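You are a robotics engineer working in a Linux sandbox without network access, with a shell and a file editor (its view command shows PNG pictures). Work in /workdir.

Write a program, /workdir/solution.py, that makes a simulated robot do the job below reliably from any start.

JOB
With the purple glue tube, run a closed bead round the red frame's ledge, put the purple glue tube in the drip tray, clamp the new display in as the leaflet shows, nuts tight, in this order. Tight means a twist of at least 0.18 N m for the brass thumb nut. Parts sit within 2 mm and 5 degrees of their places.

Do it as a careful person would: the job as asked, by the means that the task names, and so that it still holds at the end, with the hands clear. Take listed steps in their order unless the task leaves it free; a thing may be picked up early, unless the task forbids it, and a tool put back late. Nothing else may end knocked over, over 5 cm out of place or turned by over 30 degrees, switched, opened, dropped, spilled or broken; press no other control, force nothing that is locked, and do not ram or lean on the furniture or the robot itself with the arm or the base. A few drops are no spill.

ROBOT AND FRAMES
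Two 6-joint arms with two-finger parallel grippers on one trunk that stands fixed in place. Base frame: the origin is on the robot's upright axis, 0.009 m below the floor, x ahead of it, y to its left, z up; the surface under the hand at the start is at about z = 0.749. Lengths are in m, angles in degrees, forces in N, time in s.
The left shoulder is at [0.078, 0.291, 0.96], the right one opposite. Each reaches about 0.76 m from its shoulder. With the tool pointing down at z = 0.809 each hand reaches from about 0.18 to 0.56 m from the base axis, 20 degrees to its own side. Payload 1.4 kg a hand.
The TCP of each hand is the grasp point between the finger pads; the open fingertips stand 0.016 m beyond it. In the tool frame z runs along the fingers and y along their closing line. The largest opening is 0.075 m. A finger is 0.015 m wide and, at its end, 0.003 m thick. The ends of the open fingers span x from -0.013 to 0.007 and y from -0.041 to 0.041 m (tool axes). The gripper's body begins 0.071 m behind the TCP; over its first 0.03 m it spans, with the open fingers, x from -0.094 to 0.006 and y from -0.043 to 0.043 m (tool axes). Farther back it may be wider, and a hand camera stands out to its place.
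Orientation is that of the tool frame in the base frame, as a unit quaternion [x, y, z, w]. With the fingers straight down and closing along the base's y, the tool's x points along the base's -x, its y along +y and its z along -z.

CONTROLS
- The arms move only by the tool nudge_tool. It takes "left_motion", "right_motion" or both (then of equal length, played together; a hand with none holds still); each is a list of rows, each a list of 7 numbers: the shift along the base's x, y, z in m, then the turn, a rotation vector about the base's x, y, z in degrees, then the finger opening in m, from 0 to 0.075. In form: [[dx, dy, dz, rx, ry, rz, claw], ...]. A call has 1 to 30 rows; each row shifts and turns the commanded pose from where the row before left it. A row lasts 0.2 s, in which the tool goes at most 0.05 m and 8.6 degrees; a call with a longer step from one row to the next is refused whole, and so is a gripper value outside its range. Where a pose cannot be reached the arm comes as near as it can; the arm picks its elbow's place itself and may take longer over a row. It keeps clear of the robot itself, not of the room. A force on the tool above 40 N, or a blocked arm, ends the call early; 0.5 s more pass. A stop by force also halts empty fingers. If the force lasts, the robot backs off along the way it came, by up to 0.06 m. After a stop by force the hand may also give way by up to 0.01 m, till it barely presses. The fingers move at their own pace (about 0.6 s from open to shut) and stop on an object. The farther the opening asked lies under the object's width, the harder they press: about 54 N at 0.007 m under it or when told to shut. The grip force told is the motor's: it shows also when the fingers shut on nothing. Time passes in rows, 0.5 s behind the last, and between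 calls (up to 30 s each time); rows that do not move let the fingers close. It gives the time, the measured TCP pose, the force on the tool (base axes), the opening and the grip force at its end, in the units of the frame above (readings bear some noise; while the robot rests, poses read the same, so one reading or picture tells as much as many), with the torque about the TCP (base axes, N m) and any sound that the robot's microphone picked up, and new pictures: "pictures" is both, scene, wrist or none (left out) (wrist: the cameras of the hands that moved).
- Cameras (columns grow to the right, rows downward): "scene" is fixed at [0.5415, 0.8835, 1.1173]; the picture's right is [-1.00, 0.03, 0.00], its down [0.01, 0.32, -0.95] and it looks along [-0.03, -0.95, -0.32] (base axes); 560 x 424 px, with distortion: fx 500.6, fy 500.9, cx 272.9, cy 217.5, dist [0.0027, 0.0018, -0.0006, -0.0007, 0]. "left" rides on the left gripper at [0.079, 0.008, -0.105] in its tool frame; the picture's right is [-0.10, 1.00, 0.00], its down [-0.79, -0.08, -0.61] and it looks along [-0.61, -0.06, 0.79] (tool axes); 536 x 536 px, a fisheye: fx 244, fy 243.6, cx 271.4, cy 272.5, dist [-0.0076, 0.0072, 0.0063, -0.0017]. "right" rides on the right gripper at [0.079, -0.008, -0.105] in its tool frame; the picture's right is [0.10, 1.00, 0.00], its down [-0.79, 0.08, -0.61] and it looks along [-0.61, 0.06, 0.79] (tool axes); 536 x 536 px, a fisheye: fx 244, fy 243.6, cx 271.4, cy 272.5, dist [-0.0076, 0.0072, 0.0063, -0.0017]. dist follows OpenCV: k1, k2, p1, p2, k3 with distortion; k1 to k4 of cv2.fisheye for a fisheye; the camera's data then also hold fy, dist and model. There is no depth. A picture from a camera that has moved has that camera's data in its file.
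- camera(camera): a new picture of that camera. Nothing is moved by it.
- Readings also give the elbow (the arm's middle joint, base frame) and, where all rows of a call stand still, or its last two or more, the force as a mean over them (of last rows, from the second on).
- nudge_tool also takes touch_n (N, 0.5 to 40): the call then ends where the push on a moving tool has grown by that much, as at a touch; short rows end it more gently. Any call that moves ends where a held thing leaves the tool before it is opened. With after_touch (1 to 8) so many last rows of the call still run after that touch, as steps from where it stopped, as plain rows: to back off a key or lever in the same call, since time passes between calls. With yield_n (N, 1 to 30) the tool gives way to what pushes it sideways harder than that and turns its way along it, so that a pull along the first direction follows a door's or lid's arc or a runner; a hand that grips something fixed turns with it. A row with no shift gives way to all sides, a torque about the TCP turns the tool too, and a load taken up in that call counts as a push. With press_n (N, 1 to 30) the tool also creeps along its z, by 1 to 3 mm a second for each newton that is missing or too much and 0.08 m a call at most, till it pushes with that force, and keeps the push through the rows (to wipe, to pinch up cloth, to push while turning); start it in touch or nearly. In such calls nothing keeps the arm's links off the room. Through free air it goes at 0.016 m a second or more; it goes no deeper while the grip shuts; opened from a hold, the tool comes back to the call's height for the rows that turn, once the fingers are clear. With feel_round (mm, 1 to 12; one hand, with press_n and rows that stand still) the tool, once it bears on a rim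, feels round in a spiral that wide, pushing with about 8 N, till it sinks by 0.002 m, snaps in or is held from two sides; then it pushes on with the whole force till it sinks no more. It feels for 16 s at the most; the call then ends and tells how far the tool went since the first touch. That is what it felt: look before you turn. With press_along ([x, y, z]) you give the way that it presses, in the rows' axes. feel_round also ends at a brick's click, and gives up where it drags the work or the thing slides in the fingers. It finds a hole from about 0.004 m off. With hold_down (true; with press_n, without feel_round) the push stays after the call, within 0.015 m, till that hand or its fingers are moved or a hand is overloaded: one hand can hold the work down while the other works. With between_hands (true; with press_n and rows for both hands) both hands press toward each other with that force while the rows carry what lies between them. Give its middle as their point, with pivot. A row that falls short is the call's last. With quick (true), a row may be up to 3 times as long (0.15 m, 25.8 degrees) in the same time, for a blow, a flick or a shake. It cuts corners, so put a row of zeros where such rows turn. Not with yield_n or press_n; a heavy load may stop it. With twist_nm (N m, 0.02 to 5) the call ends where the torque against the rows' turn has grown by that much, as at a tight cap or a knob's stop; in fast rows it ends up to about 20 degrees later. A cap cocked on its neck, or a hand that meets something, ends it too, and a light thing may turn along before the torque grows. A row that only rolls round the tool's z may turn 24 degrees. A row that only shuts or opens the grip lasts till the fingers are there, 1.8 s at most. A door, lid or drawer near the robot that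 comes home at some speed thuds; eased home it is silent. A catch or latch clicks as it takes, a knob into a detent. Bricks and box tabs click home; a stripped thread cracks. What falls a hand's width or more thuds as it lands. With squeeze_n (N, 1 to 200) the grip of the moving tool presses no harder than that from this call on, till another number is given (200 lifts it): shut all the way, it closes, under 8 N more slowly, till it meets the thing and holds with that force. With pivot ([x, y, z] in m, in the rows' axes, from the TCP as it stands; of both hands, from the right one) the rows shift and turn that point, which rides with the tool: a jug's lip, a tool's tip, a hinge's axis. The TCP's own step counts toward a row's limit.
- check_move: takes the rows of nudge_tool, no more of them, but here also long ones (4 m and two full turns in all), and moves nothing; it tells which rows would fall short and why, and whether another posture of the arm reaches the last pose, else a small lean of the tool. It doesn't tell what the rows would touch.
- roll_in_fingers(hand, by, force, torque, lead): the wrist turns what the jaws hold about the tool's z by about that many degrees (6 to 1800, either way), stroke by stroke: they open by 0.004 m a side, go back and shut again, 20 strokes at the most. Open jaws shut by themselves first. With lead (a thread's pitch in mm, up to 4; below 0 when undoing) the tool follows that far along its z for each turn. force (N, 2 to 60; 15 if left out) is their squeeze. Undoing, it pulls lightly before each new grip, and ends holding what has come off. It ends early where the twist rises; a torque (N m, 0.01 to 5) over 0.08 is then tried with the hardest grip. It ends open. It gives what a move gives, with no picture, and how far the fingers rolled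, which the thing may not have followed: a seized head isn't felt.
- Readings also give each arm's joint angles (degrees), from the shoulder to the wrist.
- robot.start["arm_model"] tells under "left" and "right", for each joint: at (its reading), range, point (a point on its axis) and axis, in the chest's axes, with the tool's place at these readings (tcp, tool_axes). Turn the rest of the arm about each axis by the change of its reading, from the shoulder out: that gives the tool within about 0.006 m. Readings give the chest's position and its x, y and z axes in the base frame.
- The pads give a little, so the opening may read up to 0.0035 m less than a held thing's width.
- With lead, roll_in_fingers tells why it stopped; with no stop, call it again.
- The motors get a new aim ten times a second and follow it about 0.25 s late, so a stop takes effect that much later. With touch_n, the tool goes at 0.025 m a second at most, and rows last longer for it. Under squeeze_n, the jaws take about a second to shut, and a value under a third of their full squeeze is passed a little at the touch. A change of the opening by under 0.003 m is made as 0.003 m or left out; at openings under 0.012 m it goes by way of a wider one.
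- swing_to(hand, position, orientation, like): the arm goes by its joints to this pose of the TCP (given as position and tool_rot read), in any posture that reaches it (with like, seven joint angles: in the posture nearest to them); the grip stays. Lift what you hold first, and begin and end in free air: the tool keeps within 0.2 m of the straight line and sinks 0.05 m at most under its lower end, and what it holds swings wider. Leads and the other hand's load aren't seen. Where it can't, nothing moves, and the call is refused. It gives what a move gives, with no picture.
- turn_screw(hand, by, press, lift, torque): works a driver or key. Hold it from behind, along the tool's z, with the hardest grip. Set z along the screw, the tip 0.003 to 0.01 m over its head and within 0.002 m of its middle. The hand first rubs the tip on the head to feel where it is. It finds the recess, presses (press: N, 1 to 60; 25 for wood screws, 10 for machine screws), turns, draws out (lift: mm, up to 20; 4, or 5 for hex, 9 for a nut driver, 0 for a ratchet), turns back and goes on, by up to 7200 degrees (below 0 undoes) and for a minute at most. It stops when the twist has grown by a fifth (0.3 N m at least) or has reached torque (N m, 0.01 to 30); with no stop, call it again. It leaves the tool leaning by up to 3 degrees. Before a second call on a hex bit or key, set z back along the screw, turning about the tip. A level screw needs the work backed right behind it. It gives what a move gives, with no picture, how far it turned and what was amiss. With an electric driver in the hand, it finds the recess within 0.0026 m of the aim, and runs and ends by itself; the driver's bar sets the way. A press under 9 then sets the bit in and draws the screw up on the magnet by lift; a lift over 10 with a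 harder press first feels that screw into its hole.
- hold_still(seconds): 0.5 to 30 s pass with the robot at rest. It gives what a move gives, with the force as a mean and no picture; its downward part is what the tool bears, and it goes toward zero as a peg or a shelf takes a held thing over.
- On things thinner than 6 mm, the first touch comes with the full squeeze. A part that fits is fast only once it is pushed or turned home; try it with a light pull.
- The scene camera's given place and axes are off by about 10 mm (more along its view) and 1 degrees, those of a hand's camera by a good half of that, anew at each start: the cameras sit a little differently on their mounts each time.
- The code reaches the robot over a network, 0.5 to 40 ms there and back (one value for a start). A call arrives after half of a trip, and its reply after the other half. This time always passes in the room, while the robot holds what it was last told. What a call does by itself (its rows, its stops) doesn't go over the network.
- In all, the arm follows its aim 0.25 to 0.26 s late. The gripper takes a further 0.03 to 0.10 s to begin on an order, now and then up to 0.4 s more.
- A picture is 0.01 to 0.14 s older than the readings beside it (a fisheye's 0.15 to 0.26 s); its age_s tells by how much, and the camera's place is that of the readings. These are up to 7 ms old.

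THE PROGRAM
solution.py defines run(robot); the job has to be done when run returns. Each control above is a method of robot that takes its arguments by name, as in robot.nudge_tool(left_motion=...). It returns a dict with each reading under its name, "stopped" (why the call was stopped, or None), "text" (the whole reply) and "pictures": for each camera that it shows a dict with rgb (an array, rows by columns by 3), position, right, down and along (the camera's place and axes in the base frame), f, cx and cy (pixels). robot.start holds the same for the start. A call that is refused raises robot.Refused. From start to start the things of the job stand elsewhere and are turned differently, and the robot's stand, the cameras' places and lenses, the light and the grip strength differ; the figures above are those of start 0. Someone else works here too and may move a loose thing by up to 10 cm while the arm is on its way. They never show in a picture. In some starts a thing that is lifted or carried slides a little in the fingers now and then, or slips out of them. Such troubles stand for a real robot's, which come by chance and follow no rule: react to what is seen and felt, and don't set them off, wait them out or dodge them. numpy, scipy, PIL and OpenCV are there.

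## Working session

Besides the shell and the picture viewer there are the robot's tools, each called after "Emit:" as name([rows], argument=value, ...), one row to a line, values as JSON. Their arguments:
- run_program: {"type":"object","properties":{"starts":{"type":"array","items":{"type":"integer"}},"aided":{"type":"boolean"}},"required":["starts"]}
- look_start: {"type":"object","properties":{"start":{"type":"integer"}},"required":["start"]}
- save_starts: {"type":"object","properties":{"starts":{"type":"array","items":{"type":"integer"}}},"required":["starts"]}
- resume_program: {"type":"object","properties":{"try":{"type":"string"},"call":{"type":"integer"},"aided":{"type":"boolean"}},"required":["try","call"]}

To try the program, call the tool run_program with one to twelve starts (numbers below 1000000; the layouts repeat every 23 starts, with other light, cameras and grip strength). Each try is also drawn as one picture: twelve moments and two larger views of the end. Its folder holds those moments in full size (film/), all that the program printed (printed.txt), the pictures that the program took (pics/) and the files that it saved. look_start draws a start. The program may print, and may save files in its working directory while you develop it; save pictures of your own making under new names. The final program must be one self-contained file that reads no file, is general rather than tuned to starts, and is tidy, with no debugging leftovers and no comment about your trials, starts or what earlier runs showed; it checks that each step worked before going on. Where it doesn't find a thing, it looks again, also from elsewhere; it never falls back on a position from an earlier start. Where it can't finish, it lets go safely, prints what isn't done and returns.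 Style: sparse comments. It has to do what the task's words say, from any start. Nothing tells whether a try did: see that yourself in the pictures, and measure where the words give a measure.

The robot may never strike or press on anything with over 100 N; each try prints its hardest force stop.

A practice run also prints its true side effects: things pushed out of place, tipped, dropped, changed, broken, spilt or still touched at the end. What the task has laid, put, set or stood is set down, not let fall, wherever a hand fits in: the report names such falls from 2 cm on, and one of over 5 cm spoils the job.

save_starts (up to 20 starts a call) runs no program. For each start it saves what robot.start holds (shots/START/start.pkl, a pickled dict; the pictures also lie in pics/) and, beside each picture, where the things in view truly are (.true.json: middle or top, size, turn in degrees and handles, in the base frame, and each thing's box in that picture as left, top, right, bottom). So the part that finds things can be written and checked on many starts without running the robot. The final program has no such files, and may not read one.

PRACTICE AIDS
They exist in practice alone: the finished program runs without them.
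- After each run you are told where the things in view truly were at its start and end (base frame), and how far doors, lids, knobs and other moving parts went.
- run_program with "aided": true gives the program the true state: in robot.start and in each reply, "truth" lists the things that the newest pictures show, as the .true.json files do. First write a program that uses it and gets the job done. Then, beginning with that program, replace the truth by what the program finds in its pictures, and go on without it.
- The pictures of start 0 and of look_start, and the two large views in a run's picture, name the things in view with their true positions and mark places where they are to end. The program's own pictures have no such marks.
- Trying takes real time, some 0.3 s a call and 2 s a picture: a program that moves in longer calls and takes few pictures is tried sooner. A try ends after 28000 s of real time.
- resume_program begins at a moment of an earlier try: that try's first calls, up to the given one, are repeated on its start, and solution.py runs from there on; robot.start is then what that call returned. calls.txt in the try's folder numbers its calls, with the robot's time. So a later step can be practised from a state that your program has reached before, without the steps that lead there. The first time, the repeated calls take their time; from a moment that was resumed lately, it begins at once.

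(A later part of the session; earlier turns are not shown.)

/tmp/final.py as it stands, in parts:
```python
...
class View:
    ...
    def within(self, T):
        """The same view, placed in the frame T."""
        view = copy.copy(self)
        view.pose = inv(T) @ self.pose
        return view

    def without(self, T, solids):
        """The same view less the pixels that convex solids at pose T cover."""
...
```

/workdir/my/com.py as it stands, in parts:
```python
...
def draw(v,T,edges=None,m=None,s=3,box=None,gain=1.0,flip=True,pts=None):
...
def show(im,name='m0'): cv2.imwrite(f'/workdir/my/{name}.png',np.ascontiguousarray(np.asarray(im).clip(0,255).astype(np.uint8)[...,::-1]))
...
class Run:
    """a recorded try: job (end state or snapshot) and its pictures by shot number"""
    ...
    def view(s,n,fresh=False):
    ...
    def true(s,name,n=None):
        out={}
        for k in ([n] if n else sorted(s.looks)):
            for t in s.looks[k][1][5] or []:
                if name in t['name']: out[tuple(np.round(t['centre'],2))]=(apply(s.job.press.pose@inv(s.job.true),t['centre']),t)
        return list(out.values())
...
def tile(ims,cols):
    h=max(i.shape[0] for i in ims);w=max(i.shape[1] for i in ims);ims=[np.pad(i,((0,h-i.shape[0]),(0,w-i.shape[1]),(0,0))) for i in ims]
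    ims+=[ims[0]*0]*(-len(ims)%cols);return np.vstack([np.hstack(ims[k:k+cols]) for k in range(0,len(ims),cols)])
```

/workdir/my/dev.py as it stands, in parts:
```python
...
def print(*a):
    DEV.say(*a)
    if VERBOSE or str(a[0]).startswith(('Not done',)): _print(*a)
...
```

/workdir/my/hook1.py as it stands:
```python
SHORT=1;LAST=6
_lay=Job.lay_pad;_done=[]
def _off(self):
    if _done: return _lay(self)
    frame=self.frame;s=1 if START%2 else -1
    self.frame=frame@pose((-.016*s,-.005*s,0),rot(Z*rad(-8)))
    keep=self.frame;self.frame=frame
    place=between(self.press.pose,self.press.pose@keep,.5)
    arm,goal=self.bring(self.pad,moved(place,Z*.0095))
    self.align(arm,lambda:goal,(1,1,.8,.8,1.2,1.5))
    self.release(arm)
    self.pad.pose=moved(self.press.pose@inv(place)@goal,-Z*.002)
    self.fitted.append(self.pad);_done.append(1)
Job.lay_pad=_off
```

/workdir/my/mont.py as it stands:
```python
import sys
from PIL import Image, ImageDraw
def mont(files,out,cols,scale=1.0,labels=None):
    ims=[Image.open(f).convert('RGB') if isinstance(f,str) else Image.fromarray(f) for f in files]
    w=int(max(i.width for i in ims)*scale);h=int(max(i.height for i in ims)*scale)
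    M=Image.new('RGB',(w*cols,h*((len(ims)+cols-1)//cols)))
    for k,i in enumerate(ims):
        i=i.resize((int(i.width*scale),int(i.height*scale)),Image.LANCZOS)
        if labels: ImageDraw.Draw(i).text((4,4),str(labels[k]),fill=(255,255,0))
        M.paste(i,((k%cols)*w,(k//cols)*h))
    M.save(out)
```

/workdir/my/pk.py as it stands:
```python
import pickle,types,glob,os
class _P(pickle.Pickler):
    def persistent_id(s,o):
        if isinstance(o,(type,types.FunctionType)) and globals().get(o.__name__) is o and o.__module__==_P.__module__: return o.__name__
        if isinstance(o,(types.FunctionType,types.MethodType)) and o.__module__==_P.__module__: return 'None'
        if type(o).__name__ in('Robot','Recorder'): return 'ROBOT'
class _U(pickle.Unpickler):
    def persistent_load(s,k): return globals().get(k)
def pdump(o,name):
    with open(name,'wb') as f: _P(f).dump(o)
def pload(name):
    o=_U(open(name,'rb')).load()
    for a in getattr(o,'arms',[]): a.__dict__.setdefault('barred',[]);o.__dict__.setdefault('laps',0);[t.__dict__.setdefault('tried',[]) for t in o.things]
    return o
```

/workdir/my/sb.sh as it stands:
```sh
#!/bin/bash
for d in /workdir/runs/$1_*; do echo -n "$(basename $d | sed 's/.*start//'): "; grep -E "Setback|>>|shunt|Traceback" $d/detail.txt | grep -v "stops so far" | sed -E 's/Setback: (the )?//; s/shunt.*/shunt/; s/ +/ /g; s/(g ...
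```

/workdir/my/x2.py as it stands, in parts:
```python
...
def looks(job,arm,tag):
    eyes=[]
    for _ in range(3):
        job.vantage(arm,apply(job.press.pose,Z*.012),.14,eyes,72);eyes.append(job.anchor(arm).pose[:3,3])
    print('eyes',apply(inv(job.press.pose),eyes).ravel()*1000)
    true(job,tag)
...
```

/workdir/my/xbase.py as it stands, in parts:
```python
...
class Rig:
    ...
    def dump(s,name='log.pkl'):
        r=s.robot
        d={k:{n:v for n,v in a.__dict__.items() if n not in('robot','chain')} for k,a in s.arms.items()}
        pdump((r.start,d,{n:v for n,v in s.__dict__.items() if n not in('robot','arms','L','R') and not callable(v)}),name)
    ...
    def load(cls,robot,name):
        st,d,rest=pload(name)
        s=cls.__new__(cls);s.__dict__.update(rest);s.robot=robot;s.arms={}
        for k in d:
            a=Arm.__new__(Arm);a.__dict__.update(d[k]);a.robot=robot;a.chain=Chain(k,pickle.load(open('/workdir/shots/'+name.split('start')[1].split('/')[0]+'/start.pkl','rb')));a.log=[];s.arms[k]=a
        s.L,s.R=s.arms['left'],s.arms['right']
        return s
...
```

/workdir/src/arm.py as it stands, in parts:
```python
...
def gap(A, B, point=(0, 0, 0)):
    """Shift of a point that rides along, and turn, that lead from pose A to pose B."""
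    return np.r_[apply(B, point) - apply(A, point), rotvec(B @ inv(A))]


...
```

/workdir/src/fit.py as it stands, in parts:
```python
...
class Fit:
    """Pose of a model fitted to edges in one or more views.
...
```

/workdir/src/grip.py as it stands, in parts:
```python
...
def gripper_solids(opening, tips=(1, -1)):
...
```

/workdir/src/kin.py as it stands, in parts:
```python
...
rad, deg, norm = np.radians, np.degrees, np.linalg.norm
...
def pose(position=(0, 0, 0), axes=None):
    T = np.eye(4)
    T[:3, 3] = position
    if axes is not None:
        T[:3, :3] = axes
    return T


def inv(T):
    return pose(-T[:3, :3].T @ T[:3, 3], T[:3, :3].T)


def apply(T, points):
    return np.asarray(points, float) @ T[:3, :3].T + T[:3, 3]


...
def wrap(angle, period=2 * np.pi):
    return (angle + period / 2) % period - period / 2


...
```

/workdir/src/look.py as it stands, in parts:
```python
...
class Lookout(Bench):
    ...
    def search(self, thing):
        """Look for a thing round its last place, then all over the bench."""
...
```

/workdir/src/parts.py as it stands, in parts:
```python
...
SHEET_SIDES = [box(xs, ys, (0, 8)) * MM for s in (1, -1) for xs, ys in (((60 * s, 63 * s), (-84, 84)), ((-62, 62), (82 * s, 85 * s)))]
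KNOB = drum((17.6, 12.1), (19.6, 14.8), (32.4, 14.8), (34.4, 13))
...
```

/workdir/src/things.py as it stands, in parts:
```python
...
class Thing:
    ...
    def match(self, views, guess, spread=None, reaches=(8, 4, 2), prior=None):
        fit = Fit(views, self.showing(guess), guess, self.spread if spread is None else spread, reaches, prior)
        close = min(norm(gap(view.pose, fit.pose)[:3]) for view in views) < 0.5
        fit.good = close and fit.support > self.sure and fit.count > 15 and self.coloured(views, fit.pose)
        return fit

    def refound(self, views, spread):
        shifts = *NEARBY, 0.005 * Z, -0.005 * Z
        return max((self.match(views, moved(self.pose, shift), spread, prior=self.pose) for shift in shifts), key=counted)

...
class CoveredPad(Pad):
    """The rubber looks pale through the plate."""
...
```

```bash
cd /workdir
my/sb.sh 063; for s in 179 183; do echo "== $s"; awk '/== step 5/{f=1} f' runs/063_start$s/detail.txt | grep -E "thread|Setback|choose|bring|check|centred|route|>>" | grep -v "so far" | sed -E 's/ at \[[^]]*\]//' | tr -s ' ' | cut -c1-120 | paste - - ; done
```

```text
164:  | pad has shifted under the plate.[106] | pad does not sit right.[124]
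169:  | >> stopped in row 6 (left hand): the held thing left the tool; the commanded pose is[46] | display slipped out of the fingers.[46] | shunt[72] | pad has shifted under the plate.[98] | shunt[98][115] | >> stopped in row 18 (left hand): the held thing left the tool; the commanded pose i[121] | plate slipped out of the fingers.[121]
177:  | >> stopped in row 8 (right hand): the held thing left the tool; the commanded pose is[68] | plate slipped out of the fingers.[68] | pad has shifted under the plate.[95] | >> stopped in row 4 (right hand): the held thing left the tool; the commanded pose i[112] | plate slipped out of the fingers.[112]
178:  | display does not come to rest over its place.[64] | plate does not come to rest over its place.[122] | pad has shifted under the plate.[140]
179:  | shunt[18] | nut slipped out of the fingers.[22] | shunt[26] | cannot be made out.[86][90][92][94][96] | plate does not come to rest over its place.[114][156][174]
183:  | shunt[18] | plate does not sit right.[93] | plate catches on a stud.[182] | plate does not come to rest over its place.[198] | plate does not sit right.[224] | plate does not come to rest over its place.[243] | pad has shifted under the plate.[267]
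== 179
[77] choose press plate right cost 0.9 q [ 0. 59. -24. 35. -5. 14.] tilt 25 b 0.0 u 0.0 s 0	[80] bring cost 0.0 [ 25. 52. -23. 52. 31. -66.]
[86] Setback: the press cannot be made out.	[86] choose press plate right cost 0.0 q False tilt 32 b 0.0 u 0.0 s 0
[86] bring cost 0.0 [ 25. 54. -22. 50. 33. -63.]	[90] Setback: the press cannot be made out.
[90] choose press plate right cost 0.0 q False tilt 33 b 0.0 u 0.0 s 0	[90] bring cost 0.0 [ 24. 54. -20. 49. 35. -63.]
[92] Setback: the press cannot be made out.	[92] choose press plate right cost 0.0 q False tilt 33 b 0.0 u 0.0 s 0
[92] bring cost 0.0 [ 24. 53. -21. 49. 34. -63.]	[94] Setback: the press cannot be made out.
[94] choose press plate right cost 0.0 q False tilt 32 b 0.0 u 0.0 s 0	[94] bring cost 0.0 [ 24. 53. -21. 49. 34. -63.]
[96] Setback: the press cannot be made out.	[96] choose press plate right cost 0.0 q False tilt 32 b 0.0 u 0.0 s 0
[96] bring cost 0.0 [ 24. 53. -21. 49. 34. -63.]	[114] Setback: the press plate does not come to rest over its place.
[114] choose press plate right cost 0.0 q False tilt 47 b 0.0 u 0.0 s 0	[114] bring cost 0.0 [ 19. 52. -13. 40. 50. -60.]
[124] thread [-1.5 0.3 -7.8]	[132] thread [ 3.3 0.9 -2.1]
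[140] thread [ 0.6 1.1 -2.5]	[144] thread [ 3.4 1. -1.9]
[156] Setback: the press plate does not come to rest over its place.	[156] choose press plate right cost 0.0 q False tilt 50 b 0.0 u 0.0 s 0
[156] bring cost 0.0 [ 18. 46. -0. 21. 51. -49.]	[174] Setback: the press plate does not come to rest over its place.
== 183
[74] choose press plate right cost 0.6 q [ 10. 39. 9. 20. 16. -17.] tilt 24 b 0.0 u 0.0 s 0	[77] bring cost 0.0 [ 50. 51. -23. 41. 3. -1.]
[85] thread [-0.6 0.3 -8. ]	[91] thread [-0.5 -1.5 -5.7]
[93] check press plate [ 2.8 -0.1 3.3 0.1 -0.5 -0.2]	[93] Setback: the press plate does not sit right.
[93] choose press plate left cost 0.4 q [-26. 37. 9. 41. -2. -62.] tilt 0 b 7.3 u 0.0 s 0	[96] bring cost 0.0 [-26. 34. 7. 46. -2. -62.]
[112] thread [-0.1 0.2 -6.7]	[120] thread [-0.1 -0.3 -4.4]
[126] thread [-0.3 -0.3 -4.1]	[136] thread [ 0.7 -0.2 -0.3]
[148] thread [ 0.7 -1.7 -3.3]	[162] thread [-0.3 -1. -3.2]
[176] thread [-0.5 -1.4 -3.8]	[182] thread [ 0.6 -0.2 0.7]
[182] Setback: the press plate catches on a stud.	[182] choose press plate left cost 0.0 q False tilt 4 b 3.1 u 0.0 s 0
[182] bring cost 0.0 [-23. 37. 5. 47. -9. -58.]	[198] Setback: the press plate does not come to rest over its place.
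[198] choose press plate left cost 0.0 q False tilt 7 b 0.3 u 0.0 s 0	[198] bring cost 0.0 [-24. 37. 4. 49. -7. -59.]
[212] thread [-0.6 -0.5 -8. ]	[222] thread [ 0.7 0.1 -7.4]
[224] check press plate [-1.5 -0.9 -2.5 0.4 0.8 0. ]	[224] Setback: the press plate does not sit right.
[224] choose press plate left cost 0.4 q [-26. 36. 10. 40. -1. -62.] tilt 1 b 26.4 u 0.0 s 0	[227] bring cost 0.0 [-26. 34. 7. 45. -2. -62.]
[243] Setback: the press plate does not come to rest over its place.	[243] choose press plate left cost 0.0 q False tilt 1 b 0.1 u 0.0 s 0
[243] bring cost 0.0 [-26. 34. 8. 45. -2. -62.]	[251] thread [-0.3 -0.1 -9.7]
[259] thread [-0.1 -0.8 -4.8]	[263] thread [-0.9 -1.1 -6.9]
[265] check press plate [ 0.2 0.8 -1.5 -0.3 0.2 -0.1]	[267] centred rubber pad 248 0.71 True d [-8.4 -3. -0.5 0. 0. -3.9] col [26. 28.] ERR [-0.1 0.4 -0. ]
[267] Setback: the rubber pad has shifted under the plate.	[267] choose press plate right cost 0.5 q [ 49. 57. -31. 46. 4. -2.] tilt 15 b 20.9 u 0.0 s 0
[270] choose rubber pad left cost 1.5 q [-41. 47. -2. 49. 6. 52.] tilt 10 b 64.5 u 0.8 s 0	[273] bring cost 0.8 [-41. 47. -2. 49. 6. 52.]
[281] check rubber pad [-0.3 -0. 0.2 -0.1 0.6 -0. ]	[281] choose press plate right cost 0.6 q [11. 39. 9. 19. 8. 3.] tilt 22 b 0.0 u 0.0 s 0
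[284] bring cost 0.0 [ 51. 51. -24. 43. -4. 18.]	[296] thread [-0.1 0.5 -6.9]
[300] thread [ 1.1 1.3 -2.8]	[306] thread [-1. -0.7 -6. ]
[308] check press plate [ 1.1 0.7 0.2 -0.2 0.1 0.1]	[310] centred rubber pad 133 0.54 True d [-0.7 -1.1 -0.3 0. -0. 0.1] col [29. 30.] ERR [-0.7 -0.2 0.3]
[310] centred press plate 335 0.88 True d [-0.9 -0.6 -0.1 -0. 0. -0.2] col ERR [ 0.2 0.4 -0.2]	
```

```bash
cd /workdir && awk '{n=substr($1,2)+0} n>=81 && n<=100' runs/063_start179/detail.txt | grep -vE "choose|bring|align" | sed -E 's/ d \[[^]]*\]//; s/ col +/ /; s/press plate//' | tr -s ' ' | cut -c1-110; python - <<'E'
import sys; sys.path.insert(0,'my')
from com import *
r=Run('063_start179');j=r.job
ims=[]
for n in (81,82,85,86,93,94):
    v=r.view(n);ims.append(draw(v,inv(v.pose)@j.press.pose,j.marks,box=330,s=1.6))
show(tile(ims,3))
E
```

```text
[81] WEAK left 206 0.42 [ 0.1 -0.9 -1. ]
[82] WEAK right 234 0.38 [ 5.8 -4.2 19.2]
[82] measure2 256 0.62 True at [ 8.9 -4.4 77.5 5.9 -1.3 -177.5] ERR [ 6.7 -3.2 17.6]
[83] WEAK left 218 0.43 [-0.2 -0.2 1.2]
[84] WEAK right 186 0.32 [0. 0. 0.]
[84] measure4 243 0.52 False at [ 2.1 1.5 53.2 -0.6 -0.1 179.6] ERR [ 6.4 -2.1 14.4]
[85] WEAK left 195 0.36 [0. 0. 0.]
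[86] WEAK right 182 0.30 [0. 0. 0.]
[86] Setback: the press cannot be made out.
[87] WEAK left 210 0.42 [ 4. -2. -4.2]
[88] WEAK right 175 0.33 [0. 0. 0.]
[88] measure2 257 0.54 False at [ -0.9 -0.9 56.4 -0.2 -2.3 -179.5] ERR [ 6.3 -1.7 14.6]
[89] WEAK left 196 0.36 [0. 0. 0.]
[90] WEAK right 193 0.35 [0. 0. 0.]
[90] Setback: the press cannot be made out.
[91] WEAK left 192 0.38 [0. 0. 0.]
[92] WEAK right 174 0.30 [0. 0. 0.]
[92] Setback: the press cannot be made out.
[93] WEAK left 179 0.25 [0. 0. 0.]
[94] WEAK right 186 0.33 [0. 0. 0.]
[94] Setback: the press cannot be made out.
[95] WEAK left 190 0.34 [0. 0. 0.]
[96] WEAK right 174 0.32 [0. 0. 0.]
[96] Setback: the press cannot be made out.
[97] WEAK left 196 0.39 [-1.6 1.8 1.9]
[98] WEAK right 168 0.34 [0. 0. 0.]
[98] measure2 256 0.53 False at [ 1.3 -1.2 54.9 1.6 -4.1 -179.3] ERR [ 6.1 -1.9 12. ]
[99] WEAK left 223 0.42 [ 0.1 -1.7 -4.4]
[100] WEAK right 185 0.33 [0. 0. 0.]
[100] measure2 258 0.54 False at [ 4. 1.2 48.6 2.1 -1.5 -179.6] ERR [ 6. -2.3 10.7]
```

View /workdir/my/m0.png

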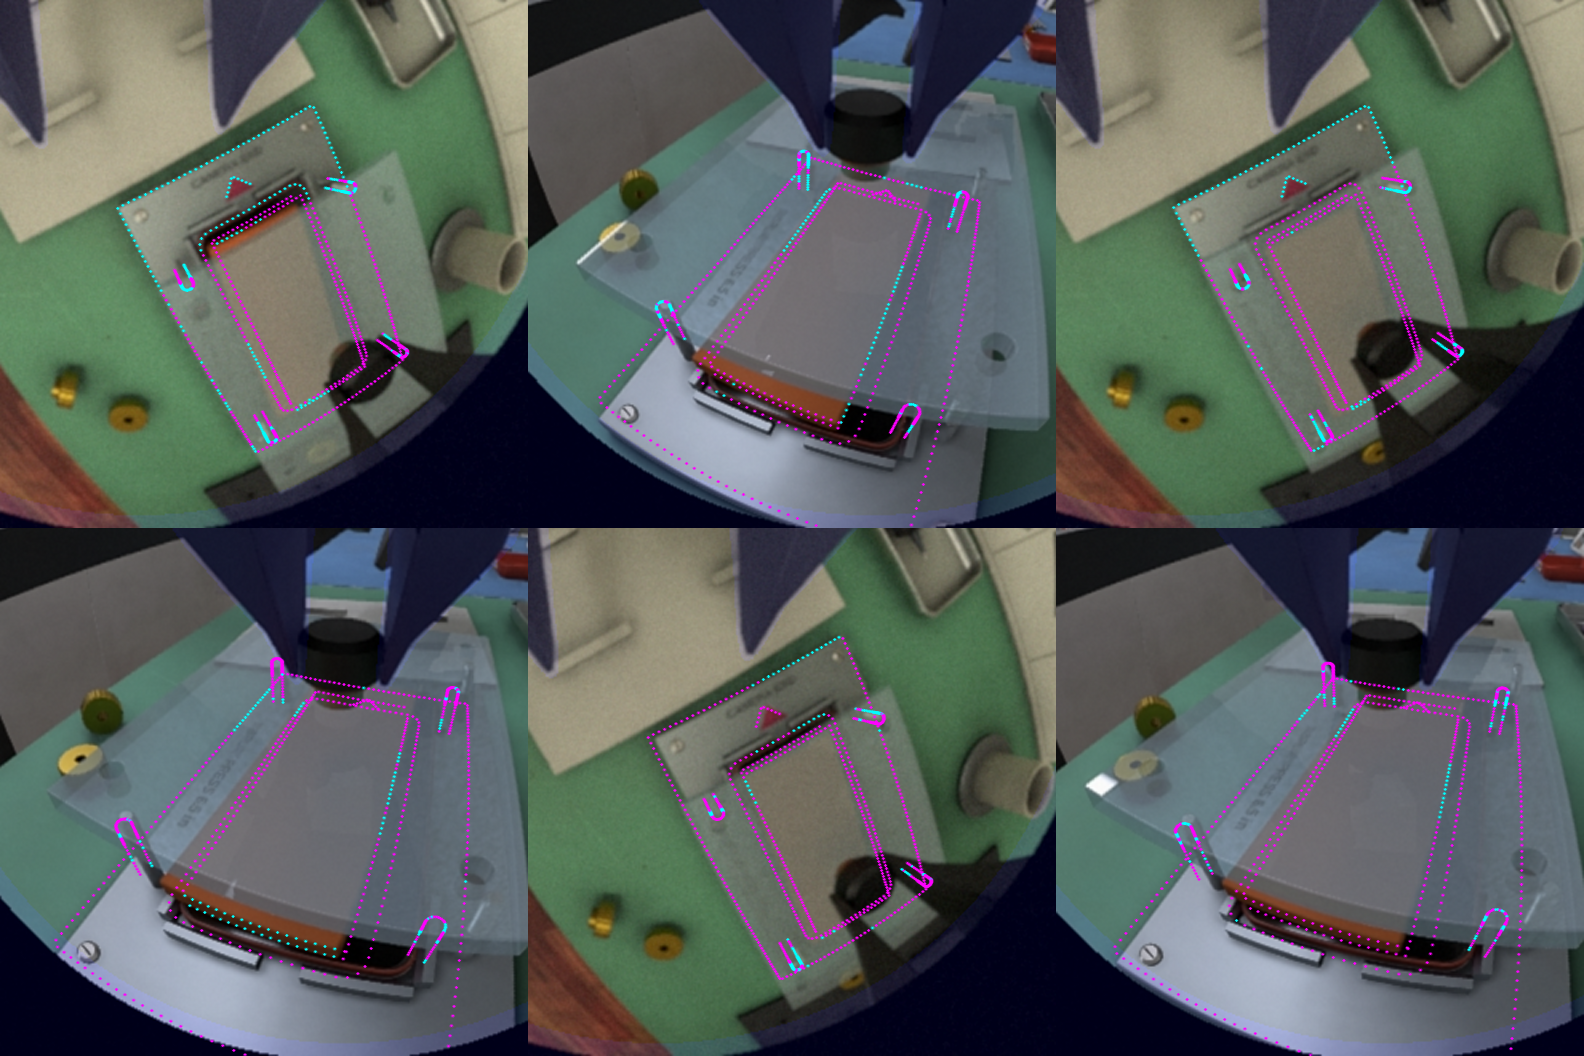

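```bash
cd /workdir && python - <<'E'
import glob,re,numpy as np
for pat in ('runs/05[246]*','runs/063*'):
  rows=[]
  for d in sorted(glob.glob(pat)):
    step=0
    for l in open(d+'/detail.txt'):
        m=re.match(r'\[(\d+)\] == step (\d+)',l)
        if m: step=int(m[2])+1
        m=re.match(r'\[(\d+)\] (anchor|WEAK) (\w+) (\d+) ([\d.]+) \[(.*)\]',l)
        if m: rows.append((d[5:].replace('start',''),step,int(m[1]),int(m[4]),float(m[5]),np.linalg.norm([float(x) for x in m[6].split()])))
  print(pat,len(rows))
  for s in (2,4,5,6,7,9,11,13,15):
    a=np.array([r[3:] for r in rows if r[1]==s])
    if len(a): print(s,len(a),'sup',np.percentile(a[:,1],[0,1,10,50]).round(2),'shift',np.percentile(a[:,2],[50,90,99,100]).round(1))
  print([(r[0],r[1],r[2],r[4],round(r[5])) for r in rows if r[5]>7][:60])
E
```

```text
runs/05[246]* 12278
2 5044 sup [0.63 0.71 0.78 0.84] shift [ 0.2  0.7  1.8 11.8]
4 482 sup [0.6  0.68 0.74 0.81] shift [0.5 1.6 2.6 5.4]
5 450 sup [0.4  0.42 0.56 0.74] shift [0.4 1.1 1.8 3.8]
6 1050 sup [0.32 0.39 0.49 0.63] shift [0.5 1.5 4.1 8. ]
7 338 sup [0.43 0.48 0.64 0.71] shift [0.4 1.5 2.7 3.8]
9 348 sup [0.48 0.55 0.66 0.72] shift [0.5 1.3 3.  4.1]
11 364 sup [0.42 0.46 0.61 0.69] shift [ 0.4  1.6  2.7 14.1]
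13 318 sup [0.47 0.52 0.61 0.7 ] shift [0.5 1.4 2.2 3.9]
15 464 sup [0.42 0.46 0.54 0.63] shift [1.4 2.4 4.9 6.9]
[('052_111', 1, 217, 0.9, 10), ('054_118', 11, 364, 0.72, 14), ('054_134', 2, 228, 0.89, 12), ('054_136', 2, 199, 0.9, 8), ('056_138', 2, 236, 0.9, 7), ('056_151', 6, 391, 0.43, 8)]
runs/063* 815
2 114 sup [0.74 0.75 0.8  0.85] shift [0.5 1.8 6.7 7.4]
4 79 sup [0.68 0.7  0.74 0.79] shift [0.6 2.  4.1 5.9]
5 42 sup [0.61 0.63 0.75 0.82] shift [0.5 1.3 3.  3.8]
6 580 sup [0.25 0.3  0.39 0.49] shift [ 0.8  3.5 10.5 20.5]
[('063_169', 2, 40, 0.85, 7), ('063_169', 6, 85, 0.47, 10), ('063_169', 6, 87, 0.49, 10), ('063_169', 6, 93, 0.43, 10), ('063_169', 6, 96, 0.5, 14), ('063_169', 6, 97, 0.59, 8), ('063_169', 6, 160, 0.61, 9), ('063_169', 6, 163, 0.6, 8), ('063_169', 6, 164, 0.74, 9), ('063_177', 6, 92, 0.35, 19), ('063_178', 6, 94, 0.36, 10), ('063_178', 6, 96, 0.44, 10), ('063_178', 6, 117, 0.45, 13), ('063_178', 6, 119, 0.51, 14), ('063_179', 2, 51, 0.89, 7), ('063_179', 6, 82, 0.38, 20), ('063_179', 6, 160, 0.38, 8), ('063_183', 6, 121, 0.39, 12), ('063_183', 6, 163, 0.45, 8), ('063_183', 6, 221, 0.44, 10)]
```

```bash
cd /workdir && cat > my/t81.py <<'E'
import sys,glob,os,re; sys.path.insert(0,'my')
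from com import *
runs=sorted(glob.glob('runs/063*')+glob.glob('runs/05[46]*'))[int(sys.argv[1])::2]
out=[]
for d in runs:
    try: r=Run(os.path.basename(d),'s5')
    except Exception as e: continue
    j=r.job;shots=[];step=0
    for l in open(d+'/detail.txt'):
        if '== step 5' in l: step=6
        if '== step 6' in l or 'has shifted' in l: break
        m=re.match(r'\[(\d+)\] measure\d* press plate',l)
        if m and step==6: shots.append(int(m[1]))
    full=j.fitted
    for n in shots[:(8 if '063' in d else 30)]:
        L=r.view(n).load
        for k in (n-1,n):
            v=r.view(k);v.pose=r.looks[k][1][3];v=v.without(L,[KNOB,*SHEET_SIDES])
            if k<n: w=r.view(n);v=v.without(w.tool,gripper_solids(.03))
            j.fitted=full;f0=Fit([v],j.marks,j.press.pose,np.repeat([5,1],3),(6,3,2))
            j.fitted=full[:1];bare=Fit([v],j.marks,j.press.pose,np.repeat([5,1],3),(6,3,2))
            u=v.within(bare.pose@inv(j.press.pose))
            pad=CoveredPad(j.pad.pose);best=pad.refound([u],(6,6,.3,.1,.1,4))
            old=j.pad.pose;j.pad.pose=best.pose;j.fitted=full;f1=Fit([v],j.marks,bare.pose,np.repeat([5,1],3),(3,2),j.press.pose);j.pad.pose=old
            g=gap(old,best.pose)[[0,1,5]]*[1e3,1e3,57.3]
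            out.append((d[5:],k,k==n,f0.count,f0.support,f1.count,best.support,best.good,*g))
pickle.dump(out,open(f'/tmp/t81_{sys.argv[1]}.pkl','wb'))
E
(python my/t81.py 0 & python my/t81.py 1; wait); python - <<'E'
import pickle,numpy as np
R=pickle.load(open('/tmp/t81_0.pkl','rb'))+pickle.load(open('/tmp/t81_1.pkl','rb'))
f=lambda r:f'{r[0][:3]}_{r[0][9:]} {r[1]} {"W" if r[2] else "e"} {r[3]} {r[4]:.2f} x{r[5]/r[3]:.2f} s{r[6]:.2f} {r[7]:d} ({r[8]:.0f} {r[9]:.0f} {r[10]:.0f})'
N=[r for r in R if not r[0].startswith('063')];print(len(N))
for r in sorted((r for r in N if np.hypot(r[8],r[9])>2),key=lambda r:-r[5]/r[3])[:10]: print(f(r))
print()
T=[f(r) for r in sorted(R) if r[0].startswith('063')]
for k in range(0,len(T),16): print(' | '.join(T[k:k+6]))
E
```

```text
628
054_123 301 W 215 0.47 x1.23 s0.94 1 (1 7 -0)
054_133 314 W 159 0.46 x1.23 s0.91 1 (-1 2 -0)
054_132 305 e 213 0.60 x1.23 s0.94 0 (3 -1 1)
054_133 316 W 139 0.34 x1.22 s0.43 0 (4 14 -3)
056_151 311 W 229 0.51 x1.19 s0.78 1 (0 -8 0)
054_120 326 W 235 0.41 x1.19 s0.50 1 (3 3 -0)
054_123 297 W 186 0.44 x1.18 s0.60 1 (1 8 -0)
054_123 299 W 178 0.42 x1.18 s0.65 1 (1 8 -1)
056_151 329 W 210 0.47 x1.17 s0.70 1 (0 -8 -0)
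054_136 274 W 231 0.56 x1.17 s0.96 0 (-1 2 0)

063_164 71 e 358 0.45 x1.22 s0.90 1 (9 2 -3) | 063_164 72 W 289 0.51 x1.37 s0.97 1 (9 3 -4) | 063_164 73 e 193 0.46 x1.38 s0.80 1 (8 2 -4) | 063_164 74 W 190 0.45 x1.25 s0.82 1 (9 2 -4) | 063_164 75 e 187 0.44 x1.34 s0.48 1 (12 2 -3) | 063_164 76 W 246 0.57 x1.23 s0.73 1 (10 -9 -4)
063_169 79 e 385 0.52 x1.25 s0.85 1 (-8 -2 -4) | 063_169 80 W 372 0.54 x1.30 s0.82 1 (-8 -1 -4) | 063_169 81 e 306 0.49 x1.29 s0.81 1 (-8 -3 -4) | 063_169 82 W 239 0.45 x1.26 s0.95 0 (-7 -0 -4) | 063_169 83 e 271 0.47 x1.36 s0.84 1 (-8 -3 -4) | 063_169 84 W 224 0.40 x1.39 s0.95 1 (-8 -1 -4)
063_177 76 e 433 0.59 x1.24 s0.89 1 (-8 -3 -4) | 063_177 77 W 280 0.48 x1.30 s0.84 1 (-7 -3 -4) | 063_177 78 e 296 0.47 x1.33 s0.83 1 (-7 -3 -4) | 063_177 79 W 238 0.43 x1.38 s0.94 1 (-7 -3 -4) | 063_177 80 e 263 0.46 x1.39 s0.90 1 (-7 -3 -4) | 063_177 81 W 283 0.47 x1.28 s0.85 0 (-7 -3 -4)
063_178 93 e 387 0.52 x1.23 s0.70 0 (8 3 -4) | 063_178 94 W 207 0.39 x1.51 s0.69 0 (8 2 -4) | 063_178 95 e 228 0.50 x1.24 s0.63 1 (8 3 -4) | 063_178 96 W 167 0.29 x1.25 s0.59 0 (-1 1 -2) | 063_178 97 e 288 0.55 x1.23 s0.76 0 (9 3 -4) | 063_178 98 W 237 0.42 x1.44 s0.72 0 (9 3 -4)
063_179 81 e 210 0.40 x1.36 s0.97 1 (-9 -5 -3) | 063_179 82 W 198 0.37 x1.47 s0.73 0 (-9 -2 -3) | 063_179 83 e 204 0.41 x1.42 s0.66 1 (-6 10 -4) | 063_179 84 W 152 0.30 x1.17 s0.58 0 (-2 -2 -2) | 063_179 87 e 164 0.34 x1.44 s0.59 0 (-6 10 -3) | 063_179 88 W 165 0.33 x1.28 s0.60 0 (-1 2 -2)
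063_183 78 e 373 0.49 x1.29 s0.69 1 (-8 -3 -4) | 063_183 79 W 202 0.39 x1.62 s0.86 0 (-7 -2 -4) | 063_183 80 e 239 0.49 x1.40 s0.58 1 (-12 -2 0) | 063_183 81 W 271 0.49 x1.28 s0.73 0 (-8 -3 -4) | 063_183 82 e 204 0.44 x1.39 s0.76 1 (-9 -3 -3) | 063_183 83 W 278 0.45 x1.33 s0.86 0 (-8 -3 -4)
```

```bash
cd /workdir && cat > my/t82.py <<'E'
import sys,glob,os,re; sys.path.insert(0,'my')
from com import *
np.set_printoptions(precision=1)
once=0
for d in sys.argv[1:]:
    r=Run(d);step=0;print(d)
    for l in open(r.dir+'/detail.txt'):
        if '== step 5' in l: step=6
        if '== step 6' in l: break
        if 'measure' in l: last=l
        m=re.match(r'\[(\d+)\] thread',l)
        if m and step==6:
            n=int(m[1]);at=np.array(re.search(r' at \[([^]]*)\]',last)[1].split(),float)
            if at[2]>26: continue
            tr={t['name']:t for k in (n-1,n) for t in r.looks[k][1][5]}
            p,f=tr['clear press plate'],tr.get('red frame')
            if not once: print(p);print(list(tr));once=1
            a,L=r.looks[n];i=[k for k,x in enumerate(a.log) if x is L][0];F=a.log[i-1][2][a.side+'_contact_force']
            c=apply(inv(r.job.true),p['centre'])*1e3-[0,0,17.2]
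            print(n,'seen',at[:5],f'{wrap(at[5],180):.1f}','true',c,f"{wrap(p['yaw']-90-deg(math.atan2(r.job.true[1,0],r.job.true[0,0])),180):.1f}",'F',np.round(F))
E
python my/t82.py 056_start151 054_start127 056_start144 054_start136 063_start183 | tr -s ' '
```

```text
056_start151
{'name': 'clear press plate', 'centre': [0.504, 0.102, 0.789], 'size': [0.168, 0.124, 0.035], 'yaw': 85.0, 'tilt': 0, 'foot_top_z': [0.771, 0.806]}
['purple glue tube', 'red frame', 'drip', 'new display', 'rubber press pad', 'clear press plate', 'brass thumb nut', 'glue stand', 'drip tray', 'clamp rest', 'display rest', 'leaflet']
293 seen [ 0.9 0.1 18.5 -0.4 0.2] 0.1 true [ 1.9 1.2 18.8] 0.0 F [-0. -1. 0.]
297 seen [ 0.8 0.3 17.7 1. -0.6] -0.1 true [ 0.9 1.1 17.8] 0.0 F [-1. -1. -1.]
307 seen [ 1. 0.8 18.6 -0.7 1. ] 0.1 true [ 1.9 1.2 18.8] 0.0 F [-2. -2. 1.]
311 seen [ 0.8 -0.2 18.4 0.7 -0.5] 0.0 true [ 1. 0.1 17.8] 0.0 F [-3. -2. -2.]
321 seen [ 0.9 -0.1 19.1 -0.1 0.6] -0.1 true [ 0.9 1.1 18.8] -1.0 F [-2. -1. -1.]
327 seen [-0.4 0.2 18.3 0.5 -0.1] 0.0 true [-0.1 1. 17.8] 0.0 F [ 0. -1. -2.]
335 seen [ 0.9 0.2 18.8 0.7 -0.5] 0.0 true [ 0.9 1.1 18.8] 0.0 F [-1. -2. -2.]
411 seen [ 0.6 -0.2 18.6 -0.2 0.1] -0.1 true [ 0.9 1.1 18.8] 0.0 F [ 1. -1. 0.]
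415 seen [ 0.9 0.1 18.7 0.1 0.4] 0.1 true [ 0.9 1.1 18.8] 0.0 F [ 2. 1. -1.]
421 seen [ 0.2 -0.2 18.2 -0.2 -0.1] -0.2 true [ 0.9 1.1 17.8] 0.0 F [ 1. 1. -2.]
425 seen [-0.2 -2.4 16.3 -0.6 0.1] -0.4 true [-0. 0. 15.8] 0.0 F [-1. -1. -2.]
054_start127
279 seen [ 0.6 0.2 18.8 -0.5 0.4] 0.1 true [ 0.9 1.1 18.8] 1.0 F [ 2. -0. -0.]
287 seen [ 0.7 -0.5 17.8 -0.1 -1.3] 0.2 true [ 0.9 1.1 17.8] 1.0 F [-3. -1. -1.]
291 seen [ 0.9 0.2 19.5 -0.8 -0.1] 0.1 true [ 0.9 1.1 19.8] -0.0 F [-1. -2. 0.]
303 seen [ 0.9 0.5 20.5 -0.9 0.6] 0.2 true [ 0.9 1.1 20.8] -0.0 F [-4. -1. -3.]
307 seen [ 0.9 0.7 19.2 -0.9 0.9] 0.1 true [ 0.9 1.1 19.8] -0.0 F [-4. -3. 0.]
315 seen [ 1. 0.5 23.2 0.1 0.7] -0.1 true [ 0.9 1.1 23.8] -0.0 F [-2. -2. -4.]
321 seen [ 0.5 0.5 24.6 -0.6 -0.4] 0.2 true [ 0.9 1.1 24.8] -0.0 F [-4. -2. -3.]
339 seen [ 0.3 -0.3 16.1 -0.3 0.1] 0.0 true [ 0.9 1.1 16.8] 1.0 F [-3. -3. -1.]
056_start144
276 seen [ 0.5 0.7 19.1 0.7 -0.2] 0.0 true [ 2. -0. 18.8] 0.0 F [-2. -2. -2.]
282 seen [ 0.6 0.7 18.8 0.4 -0.6] 0.1 true [ 2. -0. 18.8] 0.0 F [ 0. 0. -1.]
290 seen [ 0.3 1.1 18.4 -0.6 0. ] 0.0 true [ 1. -0. 18.8] 0.0 F [-3. -4. -1.]
298 seen [ 0.9 -0.6 18.7 0.1 -0.5] 0.1 true [ 2. -1. 18.8] 0.0 F [-2. -1. -2.]
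308 seen [ 0.5 0.9 18.7 -0.2 -0. ] 0.0 true [ 1. -0. 18.8] 0.0 F [-2. -3. -2.]
312 seen [ 0.7 -0.8 18.6 0.6 -0.2] -0.3 true [ 1. -1. 18.8] 0.0 F [-2. -2. 0.]
320 seen [ 0.6 1.4 19. -0.6 0.3] 0.0 true [ 1. 1. 18.8] 0.0 F [-2. -3. -2.]
350 seen [ 1. -0.5 18.6 0.3 0.2] -0.2 true [ 2. -0. 18.8] 0.0 F [-0. -1. -1.]
398 seen [ 0.3 0.7 16.4 -0.1 -0.4] 0.0 true [ 1. -0. 15.8] 0.0 F [-2. -2. -1.]
054_start136
278 seen [ 1. 1.2 19. -0.4 -0.2] 0.0 true [ 1. 2. 18.8] 0.0 F [-1. -0. -0.]
282 seen [ 0.7 1. 19. 0.8 0. ] 0.1 true [ 1. 1. 18.8] 0.0 F [-2. -3. -2.]
294 seen [-0.1 0.7 17.9 3.2 -0.9] 0.1 true [ 1. 1. 15.8] 0.0 F [-4. -3. -2.]
302 seen [ 0.2 -1.1 16.8 -0.4 0.1] 0.1 true [-0. 0. 15.8] 0.0 F [-1. -0. -2.]
063_start183
91 seen [-0.4 -1.6 16.3 0.8 0.4] -0.1 true [ 0. 0. 15.8] 0.0 F [-1. -1. -1.]
120 seen [-0. -0.3 17.6 1.1 2. ] 0.1 true [ 0. 1. 15.8] 0.0 F [-2. 1. 1.]
126 seen [-0.3 -0.3 17.9 0.9 1. ] 0.3 true [ 0. 0. 15.8] 0.0 F [-1. 1. 0.]
136 seen [ 0.7 -0.2 21.7 2.3 2.5] 0.1 true [ 1. 1. 17.8] 0.0 F [-2. 1. 2.]
148 seen [ 0.8 -1.6 18.7 -0.2 0.2] -0.3 true [ 1. -1. 17.8] 0.0 F [-2. 2. 2.]
162 seen [-0.2 -1.1 18.8 0.5 0.8] 0.0 true [ 0. 1. 15.8] 0.0 F [ 0. 0. -0.]
176 seen [-0.4 -1.4 18.2 0.6 -0.2] 0.5 true [ 0. -1. 17.8] 1.0 F [ 0. 0. -1.]
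182 seen [ 0.6 -0.2 22.7 1.1 4.4] 0.3 true [ 1. 1. 18.8] 0.0 F [-2. 2. -0.]
222 seen [ 0.7 0.2 14.6 -0.5 -0.6] 0.3 true [ 1. 0. 15.8] 0.0 F [-0. -0. 1.]
259 seen [-0. -0.8 17.2 0.1 0.5] 0.1 true [ 0. 0. 15.8] 0.0 F [-2. 1. 0.]
263 seen [-0.8 -1.2 15.1 0.1 0.5] 0.0 true [-1. -1. 15.8] 0.0 F [-1. 1. 1.]
300 seen [ 1. 1.4 19.2 -0. -0.6] 0.0 true [ 1. 1. 18.8] 0.0 F [-3. -3. -0.]
306 seen [-1. -0.8 16. -0.5 0.3] 0.0 true [-1. -1. 15.8] 0.0 F [-0. -1. -1.]
```

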